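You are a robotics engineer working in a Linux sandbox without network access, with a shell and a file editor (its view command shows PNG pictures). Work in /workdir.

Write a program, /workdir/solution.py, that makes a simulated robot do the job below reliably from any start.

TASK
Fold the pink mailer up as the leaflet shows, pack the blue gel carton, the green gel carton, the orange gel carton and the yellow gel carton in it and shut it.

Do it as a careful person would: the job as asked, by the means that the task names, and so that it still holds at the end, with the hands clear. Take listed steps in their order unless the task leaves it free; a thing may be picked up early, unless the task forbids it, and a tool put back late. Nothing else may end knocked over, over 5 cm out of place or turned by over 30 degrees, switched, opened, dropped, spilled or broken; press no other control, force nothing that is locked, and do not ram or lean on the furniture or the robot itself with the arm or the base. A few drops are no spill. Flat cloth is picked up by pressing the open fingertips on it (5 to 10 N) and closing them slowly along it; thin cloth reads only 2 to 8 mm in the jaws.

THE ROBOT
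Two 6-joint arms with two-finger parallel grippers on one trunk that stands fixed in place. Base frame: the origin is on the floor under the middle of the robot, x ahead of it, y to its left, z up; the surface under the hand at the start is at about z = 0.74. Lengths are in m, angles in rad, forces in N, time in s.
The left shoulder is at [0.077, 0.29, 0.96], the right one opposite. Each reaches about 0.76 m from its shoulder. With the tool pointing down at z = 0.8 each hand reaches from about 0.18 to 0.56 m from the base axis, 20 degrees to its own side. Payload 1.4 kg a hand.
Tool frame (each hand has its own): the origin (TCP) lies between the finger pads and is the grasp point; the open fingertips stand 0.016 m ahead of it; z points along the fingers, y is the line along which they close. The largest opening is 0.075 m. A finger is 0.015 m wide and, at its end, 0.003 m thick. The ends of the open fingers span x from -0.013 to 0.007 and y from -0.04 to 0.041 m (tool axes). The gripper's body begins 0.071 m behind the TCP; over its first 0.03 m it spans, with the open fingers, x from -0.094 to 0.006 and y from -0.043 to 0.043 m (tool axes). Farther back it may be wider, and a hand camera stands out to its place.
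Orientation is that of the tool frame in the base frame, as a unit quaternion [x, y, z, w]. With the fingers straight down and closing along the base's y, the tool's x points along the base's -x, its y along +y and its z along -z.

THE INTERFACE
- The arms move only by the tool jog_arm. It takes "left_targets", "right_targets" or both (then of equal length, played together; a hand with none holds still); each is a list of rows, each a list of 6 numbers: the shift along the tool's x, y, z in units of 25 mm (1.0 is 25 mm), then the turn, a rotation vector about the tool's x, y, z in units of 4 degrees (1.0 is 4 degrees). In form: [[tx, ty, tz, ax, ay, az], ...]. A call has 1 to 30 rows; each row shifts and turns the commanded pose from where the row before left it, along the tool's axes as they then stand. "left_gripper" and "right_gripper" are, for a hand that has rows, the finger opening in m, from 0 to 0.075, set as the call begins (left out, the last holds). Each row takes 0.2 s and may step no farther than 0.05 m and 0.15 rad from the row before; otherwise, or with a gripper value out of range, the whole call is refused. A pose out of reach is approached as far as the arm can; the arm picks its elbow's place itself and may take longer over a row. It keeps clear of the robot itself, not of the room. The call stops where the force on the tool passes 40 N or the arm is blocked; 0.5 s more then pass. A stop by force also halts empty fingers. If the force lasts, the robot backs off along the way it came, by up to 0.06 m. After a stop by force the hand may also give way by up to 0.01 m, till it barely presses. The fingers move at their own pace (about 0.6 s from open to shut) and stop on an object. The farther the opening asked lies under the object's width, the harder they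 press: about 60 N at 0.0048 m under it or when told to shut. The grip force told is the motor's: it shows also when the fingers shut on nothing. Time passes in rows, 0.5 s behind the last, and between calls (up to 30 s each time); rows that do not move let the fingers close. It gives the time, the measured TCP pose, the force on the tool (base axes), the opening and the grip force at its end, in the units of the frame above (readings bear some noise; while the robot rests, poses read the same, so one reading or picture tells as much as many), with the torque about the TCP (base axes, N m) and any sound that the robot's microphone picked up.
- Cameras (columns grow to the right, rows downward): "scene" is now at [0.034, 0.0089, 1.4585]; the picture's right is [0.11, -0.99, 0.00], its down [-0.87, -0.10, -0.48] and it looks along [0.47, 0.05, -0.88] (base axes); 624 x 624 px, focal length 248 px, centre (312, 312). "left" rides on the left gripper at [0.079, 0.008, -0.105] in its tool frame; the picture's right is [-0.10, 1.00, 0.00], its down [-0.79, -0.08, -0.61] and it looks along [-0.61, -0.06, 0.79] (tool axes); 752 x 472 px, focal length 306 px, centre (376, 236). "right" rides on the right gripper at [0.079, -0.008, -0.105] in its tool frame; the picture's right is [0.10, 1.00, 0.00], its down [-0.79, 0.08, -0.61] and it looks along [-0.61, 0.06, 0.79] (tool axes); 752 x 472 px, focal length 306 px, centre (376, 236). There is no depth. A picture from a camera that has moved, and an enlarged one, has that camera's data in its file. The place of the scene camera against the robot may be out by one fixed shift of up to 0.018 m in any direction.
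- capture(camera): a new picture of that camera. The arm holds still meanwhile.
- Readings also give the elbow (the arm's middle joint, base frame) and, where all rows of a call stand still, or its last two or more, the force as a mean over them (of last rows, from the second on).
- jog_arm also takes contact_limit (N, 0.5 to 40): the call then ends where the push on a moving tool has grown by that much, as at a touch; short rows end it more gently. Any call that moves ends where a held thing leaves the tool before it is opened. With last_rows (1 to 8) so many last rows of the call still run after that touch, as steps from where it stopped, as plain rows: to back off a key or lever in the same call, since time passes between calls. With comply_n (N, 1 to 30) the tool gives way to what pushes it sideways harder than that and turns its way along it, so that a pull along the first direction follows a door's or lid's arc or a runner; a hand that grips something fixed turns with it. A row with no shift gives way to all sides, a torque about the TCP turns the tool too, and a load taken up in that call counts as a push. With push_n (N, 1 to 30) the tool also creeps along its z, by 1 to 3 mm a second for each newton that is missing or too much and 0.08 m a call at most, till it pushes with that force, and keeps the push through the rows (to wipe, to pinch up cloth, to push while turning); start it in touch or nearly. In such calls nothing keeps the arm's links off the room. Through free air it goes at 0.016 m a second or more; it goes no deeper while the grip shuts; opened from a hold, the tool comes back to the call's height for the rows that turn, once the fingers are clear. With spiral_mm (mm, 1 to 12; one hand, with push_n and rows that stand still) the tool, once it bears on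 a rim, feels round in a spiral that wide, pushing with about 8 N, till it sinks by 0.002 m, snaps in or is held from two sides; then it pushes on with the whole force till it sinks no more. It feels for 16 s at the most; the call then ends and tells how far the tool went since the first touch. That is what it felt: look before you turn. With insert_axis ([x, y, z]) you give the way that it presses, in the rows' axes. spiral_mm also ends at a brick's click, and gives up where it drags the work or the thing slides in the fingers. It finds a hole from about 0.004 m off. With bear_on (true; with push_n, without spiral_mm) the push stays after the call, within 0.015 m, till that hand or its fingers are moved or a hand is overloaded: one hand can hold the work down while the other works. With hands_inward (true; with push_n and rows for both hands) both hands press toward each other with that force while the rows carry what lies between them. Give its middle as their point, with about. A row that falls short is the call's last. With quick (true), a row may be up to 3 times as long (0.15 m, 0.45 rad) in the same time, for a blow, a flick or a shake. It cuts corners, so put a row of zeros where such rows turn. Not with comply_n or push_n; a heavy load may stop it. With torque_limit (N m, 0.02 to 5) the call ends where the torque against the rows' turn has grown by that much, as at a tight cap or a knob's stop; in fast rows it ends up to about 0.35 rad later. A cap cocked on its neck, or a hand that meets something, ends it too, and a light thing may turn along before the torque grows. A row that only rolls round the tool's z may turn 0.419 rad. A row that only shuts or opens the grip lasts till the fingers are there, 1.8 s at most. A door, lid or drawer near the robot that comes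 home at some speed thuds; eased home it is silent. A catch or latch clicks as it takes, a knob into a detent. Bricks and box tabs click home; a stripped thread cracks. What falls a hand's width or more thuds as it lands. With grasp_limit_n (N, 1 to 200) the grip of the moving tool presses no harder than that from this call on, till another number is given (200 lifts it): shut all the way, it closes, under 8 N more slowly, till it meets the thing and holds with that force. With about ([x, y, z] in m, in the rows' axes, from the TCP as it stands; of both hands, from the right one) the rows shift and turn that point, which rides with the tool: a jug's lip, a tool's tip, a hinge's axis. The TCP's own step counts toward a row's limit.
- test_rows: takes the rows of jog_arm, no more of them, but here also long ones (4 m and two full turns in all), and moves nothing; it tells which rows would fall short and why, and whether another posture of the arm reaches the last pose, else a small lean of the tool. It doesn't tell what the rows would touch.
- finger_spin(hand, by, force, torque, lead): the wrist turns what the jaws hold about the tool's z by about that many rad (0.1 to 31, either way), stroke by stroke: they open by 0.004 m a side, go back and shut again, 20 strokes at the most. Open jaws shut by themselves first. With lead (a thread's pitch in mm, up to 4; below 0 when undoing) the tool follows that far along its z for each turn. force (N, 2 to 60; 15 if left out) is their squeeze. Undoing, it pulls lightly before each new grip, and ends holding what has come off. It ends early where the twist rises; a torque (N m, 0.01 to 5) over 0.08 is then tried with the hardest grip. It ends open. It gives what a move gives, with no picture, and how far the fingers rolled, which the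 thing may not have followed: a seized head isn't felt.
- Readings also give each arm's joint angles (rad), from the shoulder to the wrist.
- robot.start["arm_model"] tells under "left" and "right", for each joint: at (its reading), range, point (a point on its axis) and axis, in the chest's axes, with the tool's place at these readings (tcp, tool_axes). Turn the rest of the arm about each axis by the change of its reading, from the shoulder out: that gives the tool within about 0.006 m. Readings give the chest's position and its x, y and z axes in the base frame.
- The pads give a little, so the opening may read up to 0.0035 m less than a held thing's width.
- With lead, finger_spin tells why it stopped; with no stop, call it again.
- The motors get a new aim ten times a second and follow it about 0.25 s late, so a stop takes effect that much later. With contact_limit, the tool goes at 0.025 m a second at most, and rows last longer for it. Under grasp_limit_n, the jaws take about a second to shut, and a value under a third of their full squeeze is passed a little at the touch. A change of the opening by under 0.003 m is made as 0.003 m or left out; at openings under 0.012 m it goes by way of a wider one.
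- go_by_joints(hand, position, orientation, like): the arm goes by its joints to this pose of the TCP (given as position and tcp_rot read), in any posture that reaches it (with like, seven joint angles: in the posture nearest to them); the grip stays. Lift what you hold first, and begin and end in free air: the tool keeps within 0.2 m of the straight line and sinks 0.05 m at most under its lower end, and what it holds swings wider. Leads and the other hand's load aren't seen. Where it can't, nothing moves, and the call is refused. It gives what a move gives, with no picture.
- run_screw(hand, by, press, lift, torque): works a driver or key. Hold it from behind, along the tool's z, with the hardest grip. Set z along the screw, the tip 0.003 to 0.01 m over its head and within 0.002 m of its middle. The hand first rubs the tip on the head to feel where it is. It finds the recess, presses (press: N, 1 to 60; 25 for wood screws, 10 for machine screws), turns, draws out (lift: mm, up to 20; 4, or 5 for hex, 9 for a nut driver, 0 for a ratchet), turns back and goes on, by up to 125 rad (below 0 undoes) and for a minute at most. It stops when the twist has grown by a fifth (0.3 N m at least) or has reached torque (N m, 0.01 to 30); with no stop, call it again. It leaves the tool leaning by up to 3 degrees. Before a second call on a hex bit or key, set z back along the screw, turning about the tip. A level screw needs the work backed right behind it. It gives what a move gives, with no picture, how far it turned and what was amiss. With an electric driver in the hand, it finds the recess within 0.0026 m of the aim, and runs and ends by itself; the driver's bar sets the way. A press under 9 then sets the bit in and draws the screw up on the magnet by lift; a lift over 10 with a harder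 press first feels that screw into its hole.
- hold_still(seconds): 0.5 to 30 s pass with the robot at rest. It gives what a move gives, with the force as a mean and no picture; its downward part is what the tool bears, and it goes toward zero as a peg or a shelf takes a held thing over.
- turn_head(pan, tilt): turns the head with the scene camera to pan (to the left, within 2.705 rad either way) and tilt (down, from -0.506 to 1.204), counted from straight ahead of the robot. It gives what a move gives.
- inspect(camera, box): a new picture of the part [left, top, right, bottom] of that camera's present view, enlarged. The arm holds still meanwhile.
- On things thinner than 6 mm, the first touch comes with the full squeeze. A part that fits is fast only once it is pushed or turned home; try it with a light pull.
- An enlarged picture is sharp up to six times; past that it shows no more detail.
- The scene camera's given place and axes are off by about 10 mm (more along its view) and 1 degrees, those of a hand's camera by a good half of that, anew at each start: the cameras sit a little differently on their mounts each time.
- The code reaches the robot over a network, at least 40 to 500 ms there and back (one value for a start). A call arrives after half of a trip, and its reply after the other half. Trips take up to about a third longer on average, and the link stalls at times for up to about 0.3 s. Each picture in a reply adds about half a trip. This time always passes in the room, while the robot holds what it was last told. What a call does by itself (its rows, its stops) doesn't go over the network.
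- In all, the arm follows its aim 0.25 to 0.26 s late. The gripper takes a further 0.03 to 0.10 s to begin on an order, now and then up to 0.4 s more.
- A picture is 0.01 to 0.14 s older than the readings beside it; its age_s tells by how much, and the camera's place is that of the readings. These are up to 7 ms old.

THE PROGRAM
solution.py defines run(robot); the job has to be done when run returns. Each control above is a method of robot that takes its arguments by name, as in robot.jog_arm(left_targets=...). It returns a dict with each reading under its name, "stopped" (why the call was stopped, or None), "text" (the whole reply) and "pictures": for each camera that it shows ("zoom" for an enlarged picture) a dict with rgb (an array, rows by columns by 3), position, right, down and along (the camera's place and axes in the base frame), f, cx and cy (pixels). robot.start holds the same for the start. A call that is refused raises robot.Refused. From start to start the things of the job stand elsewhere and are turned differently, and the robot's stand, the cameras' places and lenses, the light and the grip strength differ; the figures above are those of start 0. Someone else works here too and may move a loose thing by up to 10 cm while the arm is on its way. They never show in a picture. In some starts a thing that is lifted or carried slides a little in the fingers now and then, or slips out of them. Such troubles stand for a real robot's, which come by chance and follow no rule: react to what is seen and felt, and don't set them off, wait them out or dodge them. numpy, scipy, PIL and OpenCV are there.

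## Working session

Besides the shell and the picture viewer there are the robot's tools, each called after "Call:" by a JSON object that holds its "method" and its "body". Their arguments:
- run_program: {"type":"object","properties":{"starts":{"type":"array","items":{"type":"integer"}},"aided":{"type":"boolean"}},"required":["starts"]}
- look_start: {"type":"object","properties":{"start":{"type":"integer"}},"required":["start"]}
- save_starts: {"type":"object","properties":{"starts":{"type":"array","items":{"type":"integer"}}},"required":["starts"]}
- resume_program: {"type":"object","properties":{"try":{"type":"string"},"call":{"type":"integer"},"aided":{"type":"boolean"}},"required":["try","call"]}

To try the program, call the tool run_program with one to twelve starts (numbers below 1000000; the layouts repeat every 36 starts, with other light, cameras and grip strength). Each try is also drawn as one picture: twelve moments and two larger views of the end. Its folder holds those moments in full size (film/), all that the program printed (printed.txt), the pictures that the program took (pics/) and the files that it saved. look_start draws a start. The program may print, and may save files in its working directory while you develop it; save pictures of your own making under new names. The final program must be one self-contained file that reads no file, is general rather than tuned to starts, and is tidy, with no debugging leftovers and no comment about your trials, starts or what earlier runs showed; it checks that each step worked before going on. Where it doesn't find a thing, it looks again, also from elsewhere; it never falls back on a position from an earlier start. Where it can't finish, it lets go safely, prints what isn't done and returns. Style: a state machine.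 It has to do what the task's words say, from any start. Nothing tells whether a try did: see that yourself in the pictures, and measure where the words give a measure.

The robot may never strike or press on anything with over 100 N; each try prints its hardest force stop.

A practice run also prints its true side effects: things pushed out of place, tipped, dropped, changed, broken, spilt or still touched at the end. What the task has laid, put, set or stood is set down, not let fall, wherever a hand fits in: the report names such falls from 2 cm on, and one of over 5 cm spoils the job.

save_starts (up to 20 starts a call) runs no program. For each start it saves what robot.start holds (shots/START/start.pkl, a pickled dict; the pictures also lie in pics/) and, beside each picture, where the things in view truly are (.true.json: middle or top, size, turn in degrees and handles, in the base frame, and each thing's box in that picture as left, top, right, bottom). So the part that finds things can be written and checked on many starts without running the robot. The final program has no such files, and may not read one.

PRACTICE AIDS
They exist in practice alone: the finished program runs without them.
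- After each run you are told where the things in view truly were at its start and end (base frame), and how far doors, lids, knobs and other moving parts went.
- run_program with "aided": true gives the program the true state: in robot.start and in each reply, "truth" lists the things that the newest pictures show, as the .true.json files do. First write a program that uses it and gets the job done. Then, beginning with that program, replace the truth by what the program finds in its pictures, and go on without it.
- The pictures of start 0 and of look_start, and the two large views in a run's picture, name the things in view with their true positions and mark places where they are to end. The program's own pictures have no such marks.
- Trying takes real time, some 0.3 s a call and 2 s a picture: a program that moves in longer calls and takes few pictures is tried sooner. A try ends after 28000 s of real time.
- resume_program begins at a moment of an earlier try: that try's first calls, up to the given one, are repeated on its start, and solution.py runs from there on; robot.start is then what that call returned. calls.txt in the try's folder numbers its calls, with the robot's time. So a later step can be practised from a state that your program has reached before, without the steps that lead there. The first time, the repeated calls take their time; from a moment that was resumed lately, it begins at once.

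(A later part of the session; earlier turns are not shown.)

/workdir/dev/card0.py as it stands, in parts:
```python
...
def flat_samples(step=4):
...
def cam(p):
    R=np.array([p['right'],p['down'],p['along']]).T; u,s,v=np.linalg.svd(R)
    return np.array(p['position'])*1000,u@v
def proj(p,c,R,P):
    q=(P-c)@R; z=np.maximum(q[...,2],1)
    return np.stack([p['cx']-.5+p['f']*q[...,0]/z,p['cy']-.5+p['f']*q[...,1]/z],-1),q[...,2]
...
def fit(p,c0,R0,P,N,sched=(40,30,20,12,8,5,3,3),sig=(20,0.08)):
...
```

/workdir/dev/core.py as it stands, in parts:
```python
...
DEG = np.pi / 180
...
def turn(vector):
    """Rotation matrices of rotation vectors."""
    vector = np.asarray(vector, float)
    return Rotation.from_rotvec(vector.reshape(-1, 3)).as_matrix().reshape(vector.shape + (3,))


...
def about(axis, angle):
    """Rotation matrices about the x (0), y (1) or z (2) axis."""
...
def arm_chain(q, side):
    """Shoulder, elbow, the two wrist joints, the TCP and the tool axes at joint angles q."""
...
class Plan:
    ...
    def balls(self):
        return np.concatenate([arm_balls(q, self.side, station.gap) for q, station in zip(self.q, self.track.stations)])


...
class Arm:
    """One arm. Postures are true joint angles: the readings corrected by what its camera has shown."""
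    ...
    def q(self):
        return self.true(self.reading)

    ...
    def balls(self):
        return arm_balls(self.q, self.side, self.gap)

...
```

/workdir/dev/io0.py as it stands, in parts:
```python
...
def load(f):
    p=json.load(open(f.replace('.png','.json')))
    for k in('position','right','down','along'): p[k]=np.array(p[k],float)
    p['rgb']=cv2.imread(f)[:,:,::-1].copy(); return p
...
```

Call:
{"method": "resume_program", "body": {"try": "037_start7", "call": 426, "aided": true}}

```text
start 7: the program ran to its end; ended at 1096 s after 51 calls; force stops 0; side effects: none; picture: runs/039_start7/film.png
truly, at the start (base frame, m): pink mailer middle [0.402, -0.069, 0.741], turned -71.0 degrees; blue gel carton middle [0.419, -0.454, 0.766], turned -90.0 degrees; pink mailer inside top [0.406, -0.068, 0.743], turned -71.0 degrees; green gel carton middle [0.489, -0.457, 0.766], turned -95.0 degrees; orange gel carton middle [0.559, -0.461, 0.766], turned -92.0 degrees; yellow gel carton middle [0.629, -0.465, 0.766], turned -96.0 degrees; pink mailer front wall middle [0.309, -0.1, 0.741], turned to 0.0 degrees (shut 90.0, open 0.0); pink mailer left front ear middle [0.267, 0.028, 0.741], turned to -0.0 degrees (shut 90.0, open 0.0); pink mailer left outer wall middle [0.357, 0.064, 0.741], turned to 0.0 degrees (shut 90.0, open 0.0); pink mailer left wall top middle [0.346, 0.097, 0.741], turned to 0.0 degrees (shut 90.0, open 0.0); pink mailer left inner wall middle [0.335, 0.129, 0.741], turned to 0.0 degrees (shut 90.0, open 0.0); pink mailer right front ear middle [0.353, -0.227, 0.741], turned to -0.0 degrees (shut 90.0, open 0.0); pink mailer back wall middle [0.495, -0.038, 0.741], turned to -0.0 degrees (shut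 90.0, open 0.0); pink mailer left back ear middle [0.451, 0.09, 0.741], turned to 0.0 degrees (shut 90.0, open 0.0); pink mailer right outer wall middle [0.446, -0.202, 0.741], turned to 0.0 degrees (shut 90.0, open 0.0); pink mailer right wall top middle [0.458, -0.235, 0.741], turned to 0.0 degrees (shut 90.0, open 0.0)
truly, at the end (base frame, m): pink mailer middle [0.386, -0.004, 0.741], turned -87.0 degrees; blue gel carton middle [0.419, -0.454, 0.766], turned -90.0 degrees; pink mailer inside top [0.39, -0.004, 0.743], turned -87.0 degrees; green gel carton middle [0.489, -0.457, 0.766], turned -95.0 degrees; orange gel carton middle [0.559, -0.461, 0.766], turned -92.0 degrees; yellow gel carton middle [0.629, -0.465, 0.766], turned -96.0 degrees; carton board middle [0.524, -0.459, 0.744], turned -93.0 degrees
truly, parts that move: pink mailer front wall turns from 90 (shut) to 0 (open) degrees: 0 at the start, 0 to 91.1 on the way, 83.8 at the end; pink mailer left front ear turns from 90 (shut) to 0 (open) degrees: -0 at the start, -0 to 74.7 on the way, 64.3 at the end; pink mailer left outer wall turns from 90 (shut) to 0 (open) degrees: 0 at the start, 0 to 1.3 on the way, 0.8 at the end; pink mailer left wall top turns from 90 (shut) to 0 (open) degrees: 0 at the start, 0 to 0.3 on the way, 0.3 at the end; pink mailer left inner wall turns from 90 (shut) to 0 (open) degrees: 0 at the start, 0 to 18.6 on the way, 18.6 at the end; pink mailer right front ear turns from 90 (shut) to 0 (open) degrees: -0 at the start, -0 to 90 on the way, 82.3 at the end; pink mailer back wall turns from 90 (shut) to 0 (open) degrees: -0 at the start, -0 to 87 on the way, 79.7 at the end; pink mailer left back ear turns from 90 (shut) to 0 (open) degrees: 0 at the start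, 0 to 75.7 on the way, 71.3 at the end
 -0.    0.1 -10. ] x [-10.   -0.1  -0. ]
 hold    l t1014 gap 74.5 lag -1 -1 -3 rot -1 -0 -0 F 0 0 -15 | front=78 LfrontE=72 LbackE=73 | moved 0 0 1 0
 cinch   l t1016 gap 65.0 lag -4 -2 -4 rot -1 0 -0 F 1 -1 -12 | front=82 back=78 LfrontE=71 LbackE=72 | moved 0 0 1 0
 cinch   l t1018 gap 56.2 lag -9 -2 -4 rot -1 1 0 F 2 -1 -11 | front=86 back=82 LfrontE=67 LbackE=69 | moved 0 0 1 -0
 cinch   l t1019 gap 48.6 lag -12 -3 -5 rot -1 2 0 F 2 -1 -11 | front=89 back=84 lid=-2 LfrontE=66 LbackE=67 | moved 0 0 1 0
 cinch   l t1020 gap 41.8 lag -15 -3 -4 rot -1 3 0 F 2 -1 -11 | front=90 back=86 lid=-5 LfrontE=64 | moved 1 -0 1 1
 cinch   l t1022 gap 35.3 lag -18 -3 -4 rot -1 4 0 F 3 -1 -12 | front=91 back=87 lid=-8 LfrontE=63 LbackE=66 | moved 1 -0 -0 1
 near    r t1033 gap 35.7 lag 1 1 1 rot 0 -0 -0 F 0 0 1 | RfrontE=88 Router=40 | moved 1 -0 -0 0
 at 2    r t1035 gap 35.7 lag 1 -1 -1 rot -0 0 -0 F -3 1 -3 | Router=44 | moved 1 -0 1 0
 at 3    r t1039 gap 35.7 lag -1 -1 0 rot -0 0 -0 F -2 0 -2 | RfrontE=88 RbackE=86 Router=61 Rtop=50 Rinner=16 | moved 1 -0 1 0
 at 4    r t1041 gap 35.7 lag -2 -2 -1 rot -0 0 0 F -2 0 -2 | RbackE=88 Router=73 Rtop=53 Rinner=17 | moved 1 -0 -0 0
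 at 5    r t1042 gap 35.7 lag -2 -2 0 rot -0 0 0 F -1 -0 -1 | RfrontE=89 RbackE=89 Router=82 Rtop=51 | moved 1 -0 1 1
 at 6    r t1044 gap 35.7 lag -2 -1 1 rot -0 0 0 F -1 0 0 | RfrontE=90 RbackE=90 Router=90 Rtop=50 LfrontE=62 | moved 1 1 1 1
 at 7    r t1047 gap 35.7 lag 0 -1 -1 rot 0 -0 -0 F -0 0 -1 | Rtop=66 Rinner=22 | moved 1 1 -0 1
 at 8    r t1051 gap 35.7 lag 0 0 -1 rot -0 0 0 F 0 0 -2 | Rtop=80 Rinner=26 | moved 1 1 -0 1
 at 9    r t1053 gap 32.7 lag -0 0 -1 rot 0 0 -0 F -0 0 -2 | Rtop=94 Rinner=30 | moved 1 1 -0 1
 at 10   r t1054 gap 27.7 lag 0 1 3 rot 0 -0 0 F -2 1 -8 | Rtop=99 Rinner=37 | moved 1 1 -0 1
 at 11   r t1056 gap 21.3 lag 0 1 1 rot 0 -0 0 F -1 0 -7 | Rinner=58 | moved 1 1 -0 1
 at 12   r t1058 gap 17.9 lag -1 2 6 rot 0 0 -0 F 0 1 -9 | Router=90 Rtop=94 Rinner=68 | moved 1 1 -0 1
 squeezedr t1060 gap 17.5 lag -1 2 6 rot 0 1 -0 F -0 1 -9 | Rtop=91 Rinner=71 | moved 1 1 -0 1
 waited  r t1067 gap 16.3 lag -2 1 6 rot -0 1 -0 F -0 1 -7 | Rtop=88 Rinner=77 | moved 1 1 -0 1
 open    r t1069 gap 30.4 lag -3 1 8 rot -0 1 -0 F -0 1 -8 | Router=88 Rtop=85 Rinner=66 LfrontE=61 | moved 1 1 -0 1
seen [386.  -4.] lid 3.0 front=91 back=87 lid=-8 RfrontE=90 RbackE=89 Router=90 Rtop=90 Rinner=90 LfrontE=61 LbackE=65 Linner=19 guessed ['right inner', 'right top', 'right outer'] t 1094.8
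```

```bash
cd /workdir
ls runs/039_start7/film runs/039_start7/pics; cat dev/mont.py
```

```text
runs/039_start7/film:
00_994s.png
01_995s.png
02_995s.png
03_996s.png
04_999s.png
05_999s.png
06_999s.png
07_999s.png
08_1053s.png
09_1095s.png
10_1095s.png
11_1096s.png

runs/039_start7/pics:
491_scene.json
491_scene.png
492_scene.json
492_scene.png
495_scene.json
495_scene.png
496_scene.json
496_scene.png
502_left.json
502_left.png
514_right.json
514_right.png
531_right.json
531_right.png
543_scene.json
543_scene.png
import sys,glob
from PIL import Image,ImageDraw
run=sorted(glob.glob(f'/workdir/runs/{sys.argv[1]}*'))[-1]
pat=sys.argv[2] if len(sys.argv)>2 else 'zoom'
w=int(sys.argv[3]) if len(sys.argv)>3 else 500
fs=[f for f in sorted(glob.glob(run+'/pics/*.png')) if any(p in f.split('/')[-1] for p in pat.split(',')) and '000_' not in f]
if len(sys.argv)>4: fs=eval('fs['+sys.argv[4]+']')
n=max(1,min(len(fs),1600//w)); ims=[Image.open(f) for f in fs]
h=max(int(i.height*w/i.width) for i in ims)
W=Image.new('RGB',(w*n,h*((len(fs)+n-1)//n)))
for i,(f,im) in enumerate(zip(fs,ims)):
    im=im.resize((w,int(im.height*w/im.width)),Image.LANCZOS); ImageDraw.Draw(im).text((3,3),f.split('/')[-1][:-4],fill=(0,0,255)); W.paste(im,(w*(i%n),h*(i//n)))
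W.save('/workdir/pics/a.png')
```

```bash
cd /workdir && python3 - <<'E'
from PIL import Image
r='runs/039_start7/'
a=Image.open(r+'film/08_1053s.png'); print(a.size)
W=Image.new('RGB',(1504,1100))
W.paste(Image.open(r+'pics/514_right.png'),(0,0)); W.paste(Image.open(r+'pics/531_right.png'),(752,0))
W.paste(Image.open(r+'pics/502_left.png'),(0,472))
w,h=a.size; W.paste(a.crop((int(w*.15),int(h*.3),int(w*.75),int(h*.72))).resize((752,int(752*.42*h/(.6*w))),Image.LANCZOS),(752,472))
W.save('pics/a.png')
E
```

```text
(640, 400)
```

View /workdir/pics/a.png

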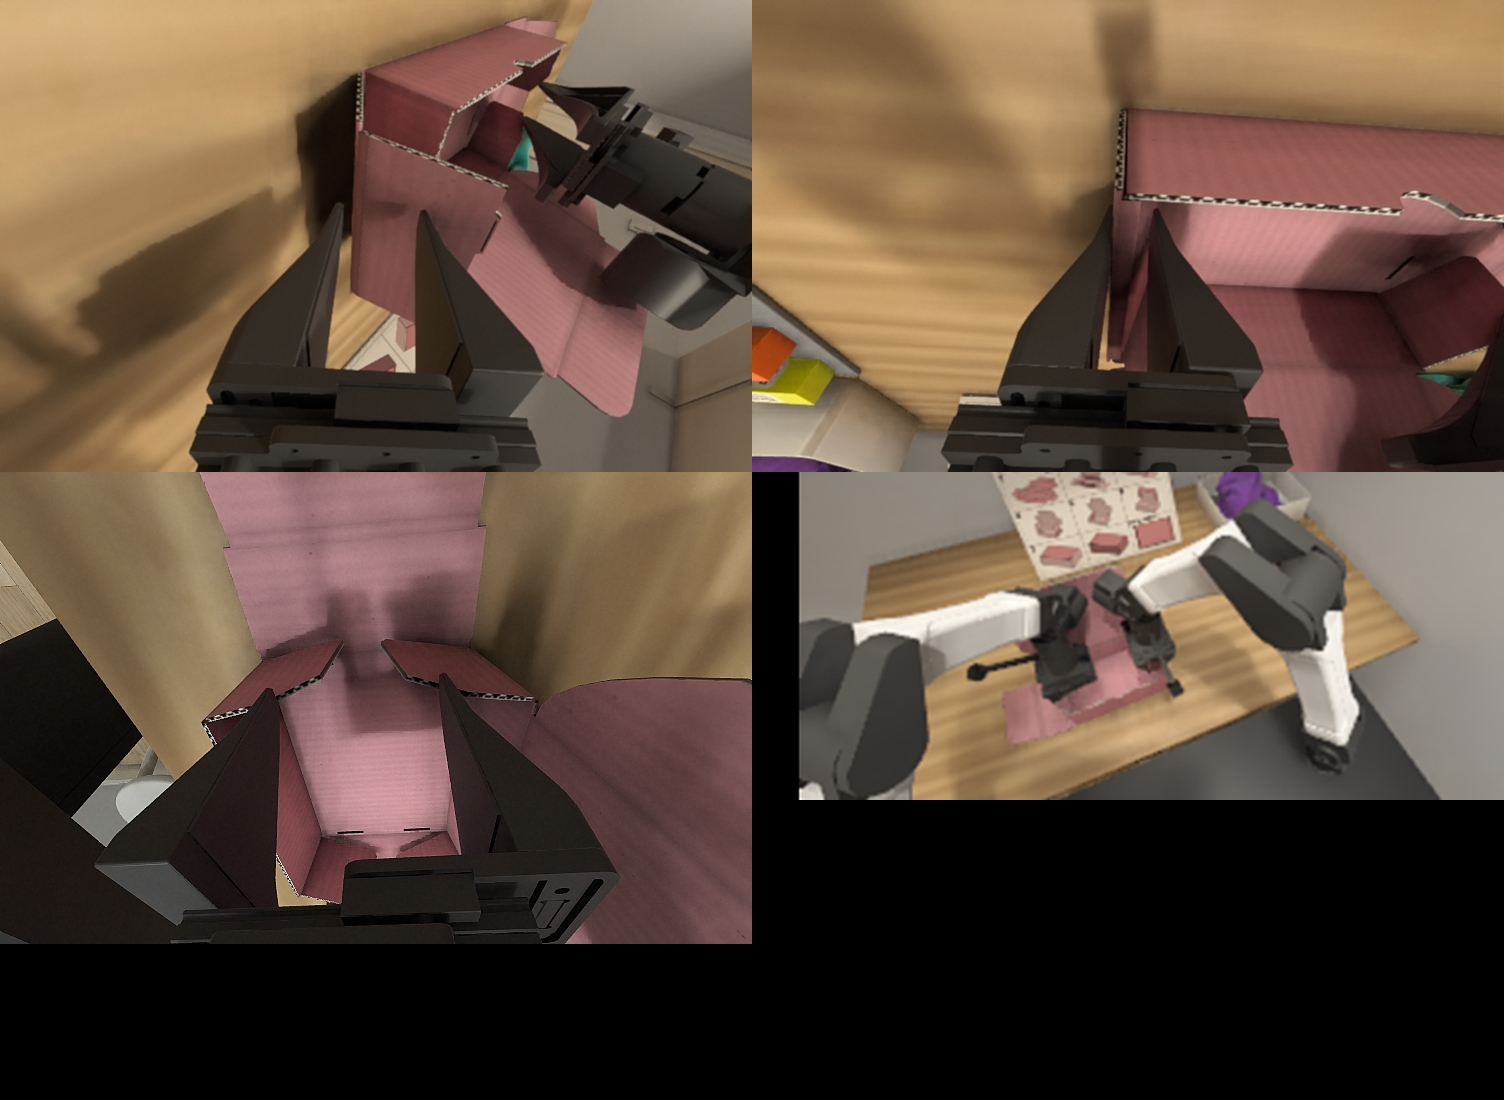

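```bash
cd /workdir && cat dev/card0.py dev/t4.py dev/t5.py dev/io0.py exp/cal1.py dev/t2.py dev/t3.py; cat runs/039_start7/pics/514_right.json | head -c 900
```

```text
import numpy as np,cv2
from scipy.ndimage import map_coordinates
from lib0 import ex,rv,Rz
HALF=[(0,-118.5),(5.5,-120),(9.5,-124),(11,-129.5),(105,-129.5),(105.3,-127.8),(142.2,-125.1),(167.2,-111.8),(167.2,-73.3),(163.5,-69.8),None,(171.3,-68),(171.5,-64.2),(178,-64.2),(238.7,-60.8),(238.7,-48),(241.7,-45.8),(241.7,-25),(238.7,-22.6),
(238.7,22.6),(241.7,25),(241.7,45.8),(238.7,48),(238.7,60.8),(178,64.2),(171.5,64.2),(171.3,68),None,(163.5,69.8),(167.2,73.3),(167.2,111.8),(142.2,125.1),(105.3,127.8),None,(97.7,132),(106.1,133.8),(115.5,138.9),(124.8,147.3),(134.1,158.4),(143.3,174.2),(150.6,187.2),(150.6,233.5),(97.2,251.7),(96.6,258.5),(92.4,258.5),(92.4,292),None,(70,315),(0,315),None,
(99.8,21.5),(99.8,48.8),(103.9,48.8),(103.9,21.5),(99.8,21.5),None,(99.8,-48.8),(99.8,-21.5),(103.9,-21.5),(103.9,-48.8),(99.8,-48.8)]
def flat_samples(step=4):
    P=[];N=[];I=[]
    for k,(a,b) in enumerate(zip(HALF,HALF[1:])):
        if a is None or b is None: continue
        a,b=np.array(a,float),np.array(b,float); L=np.linalg.norm(b-a)
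        if L<4: continue
        n=max(1,int(L/step)); t=(b-a)/L
        for s in(1,-1):
            for i in range(n):
                p=a+(b-a)*(i+.5)/n; P.append([s*p[0],p[1],2.8]); N.append([s*t[1],-t[0],0]); I.append(k)
    return np.array(P),np.array(N),np.array(I)
def cam(p):
    R=np.array([p['right'],p['down'],p['along']]).T; u,s,v=np.linalg.svd(R)
    return np.array(p['position'])*1000,u@v
def proj(p,c,R,P):
    q=(P-c)@R; z=np.maximum(q[...,2],1)
    return np.stack([p['cx']-.5+p['f']*q[...,0]/z,p['cy']-.5+p['f']*q[...,1]/z],-1),q[...,2]
def pink(rgb,s=0.8):
    a=np.log(cv2.GaussianBlur(rgb.astype('f4'),(0,0),s)+12)
    return a[...,0]+a[...,2]-2*a[...,1],a.mean(-1)
def fit(p,c0,R0,P,N,sched=(40,30,20,12,8,5,3,3),sig=(20,0.08)):
    "camera pose (in the frame of P) from pink outline"
    K,L=pink(p['rgb']); x=np.zeros(6); H,W=K.shape
    piv=c0+R0[:,2]*130
    def pose(x): D=ex(x[3:]); return piv+x[:3]+D@(c0-piv),D@R0
    for rng in sched:
        c,R=pose(x); a,z=proj(p,c,R,P); b,_=proj(p,c,R,P+0.5*np.cross([0,0,1],N)); e,_=proj(p,c,R,P+0.5*N)
        t=b-a; t/=np.linalg.norm(t,axis=1,keepdims=True)+1e-9; n=np.c_[t[:,1],-t[:,0]]; n*=np.sign(((e-a)*n).sum(1))[:,None]
        ok=(z>20)&(a[:,0]>3)&(a[:,0]<W-4)&(a[:,1]>3)&(a[:,1]<H-4)
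        s=np.arange(-rng-2,rng+2.1,0.5); Q=a[:,None]+s[None,:,None]*n[:,None]
        k=map_coordinates(K,[Q[...,1],Q[...,0]],order=1,mode='nearest'); l=map_coordinates(L,[Q[...,1],Q[...,0]],order=1,mode='nearest')
        f=k+0.5*l; g=f[:,:-4]-f[:,4:]; sm=s[2:-2]
        j=(g*np.exp(-0.5*(sm/rng)**2)).argmax(1); i=np.arange(len(j)); jj=np.clip(j,1,len(sm)-2)
        g0,g1,g2=g[i,jj-1],g[i,jj],g[i,jj+1]; d=sm[jj]+0.25*np.clip((g2-g0)/np.maximum(2*g1-g0-g2,1e-6),-2,2)
        out=np.minimum(jj+10,len(s)-1)
        ok&=(g1>0.15)&(k[i,np.maximum(jj-2,0)]>0.15)&~((l[i,out]<4.1)&(l[i,-1]<4.1)&(rng>0))
        tgt=(a*n).sum(1)+d
        for it in range(4):
            r=(proj(p,*pose(x),P)[0]*n).sum(1)-tgt
            J=np.stack([((proj(p,*pose(x+h),P)[0]*n).sum(1)-tgt-r)/h.sum() for h in np.diag([.1]*3+[1e-3]*3)],1)
            sc=rng/4; w=ok/(1+(r/sc)**2)**2/max(sc,1)**2
            pr=np.diag(1/np.repeat(sig,3)**2)
            A=J.T@(w[:,None]*J)+pr; x=x-np.linalg.solve(A,J.T@(w*r)+pr@x)
    inl=ok&(abs(r)<1.5)
    return *pose(x),dict(r=r,ok=ok,inl=inl,a=a,cov=np.linalg.inv(A),rms=r[inl].std(),n=n,z=z)
import sys,pickle; sys.path.insert(0,'/workdir/dev')
from core import *
import card0
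np.set_printoptions(suppress=True,precision=2,linewidth=200)
shots,log,place,heading=pickle.load(open('/workdir/runs/018_start7/cal.pkl','rb'))
P,N,I=card0.flat_samples(); o=np.r_[place[:2],740.]; Rb=about(2,heading)
D=[]
for name,q,gap,p in shots:
    side=1 if name=='left' else -1
    c,R=card0.cam(p); c1,R1,f=card0.fit(p,Rb.T@(c-o),Rb.T@R,P,N,sig=(30,0.08))
    tcp,ax=tool_pose(q,side)
    print(name,np.degrees(q).round(0),f['inl'].sum(),round(f['rms'],2),np.sqrt(np.diag(f['cov']))[:3],ax.T@(c-tcp),np.degrees(turn_vector(ax.T@R)))
    D.append((side,q,c1,R1,ax.T@(c-tcp),ax.T@R))
pickle.dump((D,place,heading),open('/workdir/dev/cal7.pkl','wb'))
import sys,pickle; sys.path.insert(0,'/workdir/dev')
from core import *
np.set_printoptions(suppress=True,precision=2,linewidth=200)
D,place,heading=pickle.load(open('/workdir/dev/cal7.pkl','rb'))
def resid(x,mode):
    out=[]
    for side,q,c1,R1,MC,MR in D:
        y=x[:12] if side==1 else x[12:24]
        flex=FLEX_PER_NM.copy()
        if mode>=1: flex=flex+DEG*x[27:33]
        p,R=tool_pose(q+y[:6]*DEG-flex*gravity_load(q),side)
        MRr=turn(y[9:12]*DEG)@MR
        B=about(2,heading+x[26]*DEG); cc=np.r_[place[:2]+x[24:26],740]+B@c1; RR=B@R1
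        Rt=RR@MRr.T; pt=cc-Rt@(MC+y[6:9])
        out.append(np.r_[p+R@TIP-pt-Rt@TIP,np.degrees(turn_vector(R@Rt.T))*3])
    return np.r_[np.ravel(out),x/np.r_[([2]*6+[6]*3+[1]*3)*2,[20 if mode==2 else .5]*2,5 if mode==2 else .3,[1]*6]*0.7]
for mode in(0,1,2):
    s=least_squares(resid,np.zeros(33),args=(mode,)); r=s.fun[:-33].reshape(-1,6)
    print(mode,'L',s.x[:12],'\n  R',s.x[12:24],'\n  box',s.x[24:27],'flex',s.x[27:],'rms',np.sqrt((r**2).mean(0)))
    if mode==1: print(r.round(1))
print(place,heading/DEG)
import json,glob,numpy as np,cv2
def load(f):
    p=json.load(open(f.replace('.png','.json')))
    for k in('position','right','down','along'): p[k]=np.array(p[k],float)
    p['rgb']=cv2.imread(f)[:,:,::-1].copy(); return p
def run(n): return sorted(glob.glob(f'/workdir/runs/{n}*'))[-1]
import pickle
np.set_printoptions(suppress=True,precision=2,linewidth=200)
def true_mailer(truth):
    m=[t for t in truth if t['name']=='pink mailer'][0]
    return Mailer.lying(m['centre'][0]*1000,m['centre'][1]*1000,m['yaw']*DEG)
def run(robot):
    body=Body(robot); m=true_mailer(robot.start['truth']); shots=[]; rng=np.random.default_rng(3)
    props=[Block(np.array(t['centre'])*1000,(130,100,60),t['yaw']*DEG) for t in robot.start['truth'] if 'carton' in t['name']]
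    def go(arm,q,room=20):
        path=find_path(Scene(m,props,body.other(arm).balls()),arm.side,75,arm.aim,q,room)
        body.send({arm:arm.as_read(timed(path,arm.side,35))}); arm.aim=q
    park={a:np.array([a.side*1.2,0.1,1.7,1.3,0,0]) for a in body.arms}
    for arm in body.arms: body.anchor(arm,arm.reading); print(body.reply['text'][:300])
    for arm in body.arms: go(arm,park[arm])
    for arm in body.arms[::-1]:
        for n in range(8):
            while True:
                az=np.arctan2(*(m.place-arm_base(arm.side))[1::-1])
                axes=tool_axes(np.r_[rng.normal(size=2)*0.5,-1],about(2,az+np.pi+rng.uniform(-1.7,1.7))[:,0])
                q=arm.posture(m.point('base',[rng.uniform(-120,120),rng.uniform(-80,100),rng.uniform(50,130)]),axes)
                if joint_room(q)>0.12 and Scene(m,props).room(q,arm.side,75,wanted=40)[0]>=40: break
            arm.opening=75*(n%2)
            go(arm,q)
            for k in range(4):
                q2=q+rng.normal(size=6)*[.015,.015,.02,.04,.04,.05]
                body.send({arm:arm.as_read(timed([arm.aim,q2],arm.side,8))}); arm.aim=q2
                if k==1: body.take(robot.hold_still(seconds=3))
            shots.append((arm.name,arm.reading,arm.gap,robot.capture(camera=arm.name)['pictures'][arm.name]))
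        go(arm,park[arm])
    pickle.dump((shots,body.log,m.place,m.heading),open('cal.pkl','wb'))
import sys,pickle; sys.path.insert(0,'/workdir/dev')
from io0 import *; from lib0 import *; from card0 import *
from scipy.optimize import least_squares
for s in(0,7,8):
  st=pickle.load(open(f'shots/{s}/start.pkl','rb'))
  for h in('left','right'):
    c,R=cam(st['pictures'][h]); Rt=Rot.from_quat(st[h+'_tcp_rot']).as_matrix(); pt=np.array(st[h+'_position'])*1000
    print(s,h,(Rt.T@(c-pt)).round(1),np.degrees(rv(Rt.T@R)).round(2),st['pictures'][h]['f'])
    if s==7 and h=='left': MC,MR=Rt.T@(c-pt),Rt.T@R
def fk(q,side=1):
    az,q2,q4,q5,y,r=q; e=q4-0.2402; p=q2+q4+q5
    A=ex([0,0,az]); R=A@ex([0,p,0])@ex([-y,0,0])@ex([0,0,r])
    W=np.array([60,300*side,960])+A@[20+264*np.sin(q2)+252.2*np.sin(q2+e)+73.7*np.sin(p),0,264*np.cos(q2)+252.2*np.cos(q2+e)+73.7*np.cos(p)]
    return W+R@[44,0,166.6],R
P,N,I=flat_samples(); o=np.array([402,-69,740.]); Rb=Rz(-71.3)
D=[];res=[]
for f in sorted(glob.glob('runs/016_start7/pics/*left.png')):
    p=load(f); c,R=cam(p); c0=Rb.T@(c-o); R0=Rb.T@R
    c1,R1,q=fit(p,c0,R0,P,N,sig=(30,0.08))
    res+=list((q['r']*q['z']/p['f'])[q['ok']&(P[:,1]>314)])
    Rt=R@MR.T; pt=c-Rt@MC; j=ik('left',pt/1000,Rt)
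    D.append((j,c1,R1)); print(np.degrees(j).round(0),q['inl'].sum(),round(q['rms'],2))
print('tuck',np.median(res))
def grav(q):
    "gravity torque per joint, numerically"
    def U(q):
        az,q2,q4,q5,y,r=q; e=q4-0.2402; p,R=fk(q); W=p-R@[44,0,166.6]
        return 9.81e-3*(1.3*132*np.cos(q2)+1.0*(264*np.cos(q2)+126*np.cos(q2+e))+0.8*(W[2]-960)+0.7*((W+R@[8,0,75])[2]-960))
    return np.array([(U(q+h)-U(q-h))/2e-4 for h in np.eye(6)*1e-4])
G=[grav(j) for j,_,_ in D]
def resid(x,mode):
    out=[]
    for (j,c1,R1),g in zip(D,G):
        dq=x[:6].copy()
        if mode>=1: dq-=g*x[[15,15,16,17,17,17]]
        if mode>=2: dq-=np.tanh(g/0.03)*x[18]
        p,R=fk(j+np.radians(dq)); c=p+R@(MC+x[6:9]); Rc=R@ex(np.radians(x[9:12]))@MR
        B=Rz(-71.3+x[14]); cc=o+[x[12],x[13],0]+B@c1; RR=B@R1
        tip=lambda c,Rc:c+Rc@MR.T@([0,0,16]-MC)
        out.append(np.r_[tip(c,Rc)-tip(cc,RR),np.degrees(rv(Rc@RR.T))*3])
    return np.r_[np.ravel(out),x/np.r_[[2]*6,[6]*3,[1]*3,.5,.5,.3,1,1,3,1]*0.5]
for mode in(0,1,2):
    s=least_squares(resid,np.zeros(19),args=(mode,)); r=s.fun[:-19].reshape(-1,6)
    print(mode,'dq',s.x[:6].round(2),'mount',s.x[6:12].round(1),'box',s.x[12:15].round(1),s.x[15:].round(2),'rms',np.sqrt((r**2).mean(0)).round(2))
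print(r.round(1))
import sys,pickle; sys.path.insert(0,'/workdir/dev')
from core import *
np.set_printoptions(suppress=True,precision=2,linewidth=200)
shots,log,place,head=pickle.load(open('runs/018_start7/cal.pkl','rb'))
ims=[]
for h in('left','right'):
    L=[l for l in log if l[0]==h and l[1] is not None]
    C=np.array([l[1] for l in L]);Q=np.array([l[2] for l in L]);T=np.array([l[3] for l in L])
    mv=np.diff(C,axis=0); e=(Q-C)[1:]/DEG; g=gravity_load(C)[1:]; moved=abs(mv).max(1)>1e-6; dq=np.diff(Q,axis=0)
    row=[]
    for j in range(6):
        k=moved&(abs(dq[:,j])>0.004)
        A=np.c_[np.ones(k.sum()),g[k,j],np.sign(dq[k,j])]
        x=np.linalg.lstsq(A,e[k,j],rcond=None)[0]; print(h,j,'const,grav,dir',x,'res',(A@x-e[k,j]).std().round(2),'n',k.sum(),'g range',g[k,j].min().round(1),g[k,j].max().round(1))
        im=np.full((200,260,3),255,'u1'); cv2.line(im,(0,100),(260,100),(0,0,0))
        gg=(g[:,j]-g[:,j].min())/(np.ptp(g[:,j])+1e-9) if j else np.clip(mv[:,j]*8+.5,0,1)
        for i in np.flatnonzero(moved): cv2.circle(im,(int(10+240*gg[i]),int(100-e[i,j]*50)),2,(0,0,255) if dq[i,j]>0.004 else (255,0,0) if dq[i,j]<-0.004 else (0,160,0),-1)
        row.append(im)
    ims.append(np.hstack(row))
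    k=np.flatnonzero(~moved[1:]&moved[:-1])[1:6]+1
    for i in k: print('  hold',round(T[i+1]-T[i],1),e[i-1],'->',e[i])
cv2.imwrite('pics/a.png',np.vstack(ims))
{"position": [0.252, -0.2632, 0.8638], "right": [-0.1308, 0.5872, 0.7988], "down": [0.6787, -0.5342, 0.504], "along": [0.7226, 0.6081, -0.3286], "f": 306.0, "cx": 376.0, "cy": 236.0, "age_s": 0.039}
```

```bash
cd /workdir && cat > dev/ov.py <<'E'
import sys,pickle; sys.path.insert(0,'/workdir/dev')
from core import *
import card0,io0
class A: pass
def arms_at(run,t):
    log=pickle.load(open(run+'/log.pkl','rb')); out={}
    for n,sd in(('left',1),('right',-1)):
        a=Arm(n,sd); a.offsets=np.array(CAL7[n][0])*DEG; a.reading=[l for l in log if l[0]==n and l[3]<=t+0.6][-1][2]; out[n]=a
    return out
CAL7={'left':([0.75,-0.16,0.75,-0.67,-1.69,0.77],[-1.8,8.24,6.56],[0.07,0.05,-0.29]),'right':([0.62,0.39,-1.41,1.72,-2.81,1.28],[0.89,-0.66,3.35],[0.26,0.22,0.41])}
def draw(p,c,R,balls,col,im,k):
    a,z=card0.proj(p,c,R,balls[:,:3])
    for (x,y),d,r in zip(a,z,balls[:,3]):
        if d>20: cv2.circle(im,(int((x+.5)*k),int((y+.5)*k)),int(r*p['f']/d*k),col,1,cv2.LINE_AA)
def bulge(a):
    j,tcp,ax=arm_chain(a.q,a.side); out=(about(2,a.q[0])@about(1,a.q[1:4].sum()))[:,0]
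    return np.array([[*(j[3]-out*d),31] for d in(45,68)]+[[*((j[2]+j[3])/2-out*38),30]])
if __name__=='__main__':
    run=io0.run('039'); arms=arms_at(run,1033); p=io0.load(run+'/pics/514_right.png'); a=arms['right']; tcp,ax=a.pose
    c=tcp+ax@(a.mount[0]+CAL7['right'][1]); R=ax@turn(np.array(CAL7['right'][2])*DEG)@a.mount[1]
    im=cv2.resize(np.clip(p['rgb'][:,:,::-1]*1.8,0,255).astype('u1'),None,fx=2,fy=2); draw(p,c,R,arms['left'].balls(),(0,255,0),im,2); draw(p,c,R,bulge(arms['left']),(255,0,0),im,2)
    im1=im[100:900,900:]
    st=pickle.load(open('/workdir/shots/7/start.pkl','rb')); s=st['pictures']['scene']; P,N,I=card0.flat_samples(); o=np.array([402,-69,740.]); Rb=about(2,-71.3*DEG)
    c,R=card0.cam(s); c1,R1,f=card0.fit(s,Rb.T@(c-o),Rb.T@R,P,N,sched=(12,8,5,3,3),sig=(20,0.03)); c=o+Rb@c1; R=Rb@R1
    run=io0.run('037'); arms=arms_at(run,882); p=io0.load(run+'/pics/446_scene.png')
    im=cv2.resize(p['rgb'][:,:,::-1],None,fx=2.5,fy=2.5,interpolation=cv2.INTER_CUBIC)
    for a in arms.values(): draw(p,c,R,a.balls(),(0,255,0),im,2.5); draw(p,c,R,bulge(a),(255,0,0),im,2.5)
    cv2.imwrite('/workdir/pics/a.png',np.hstack([im1,im[350:1150,200:1300]]))
E
python3 dev/ov.py
```

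```text
(no output)
```

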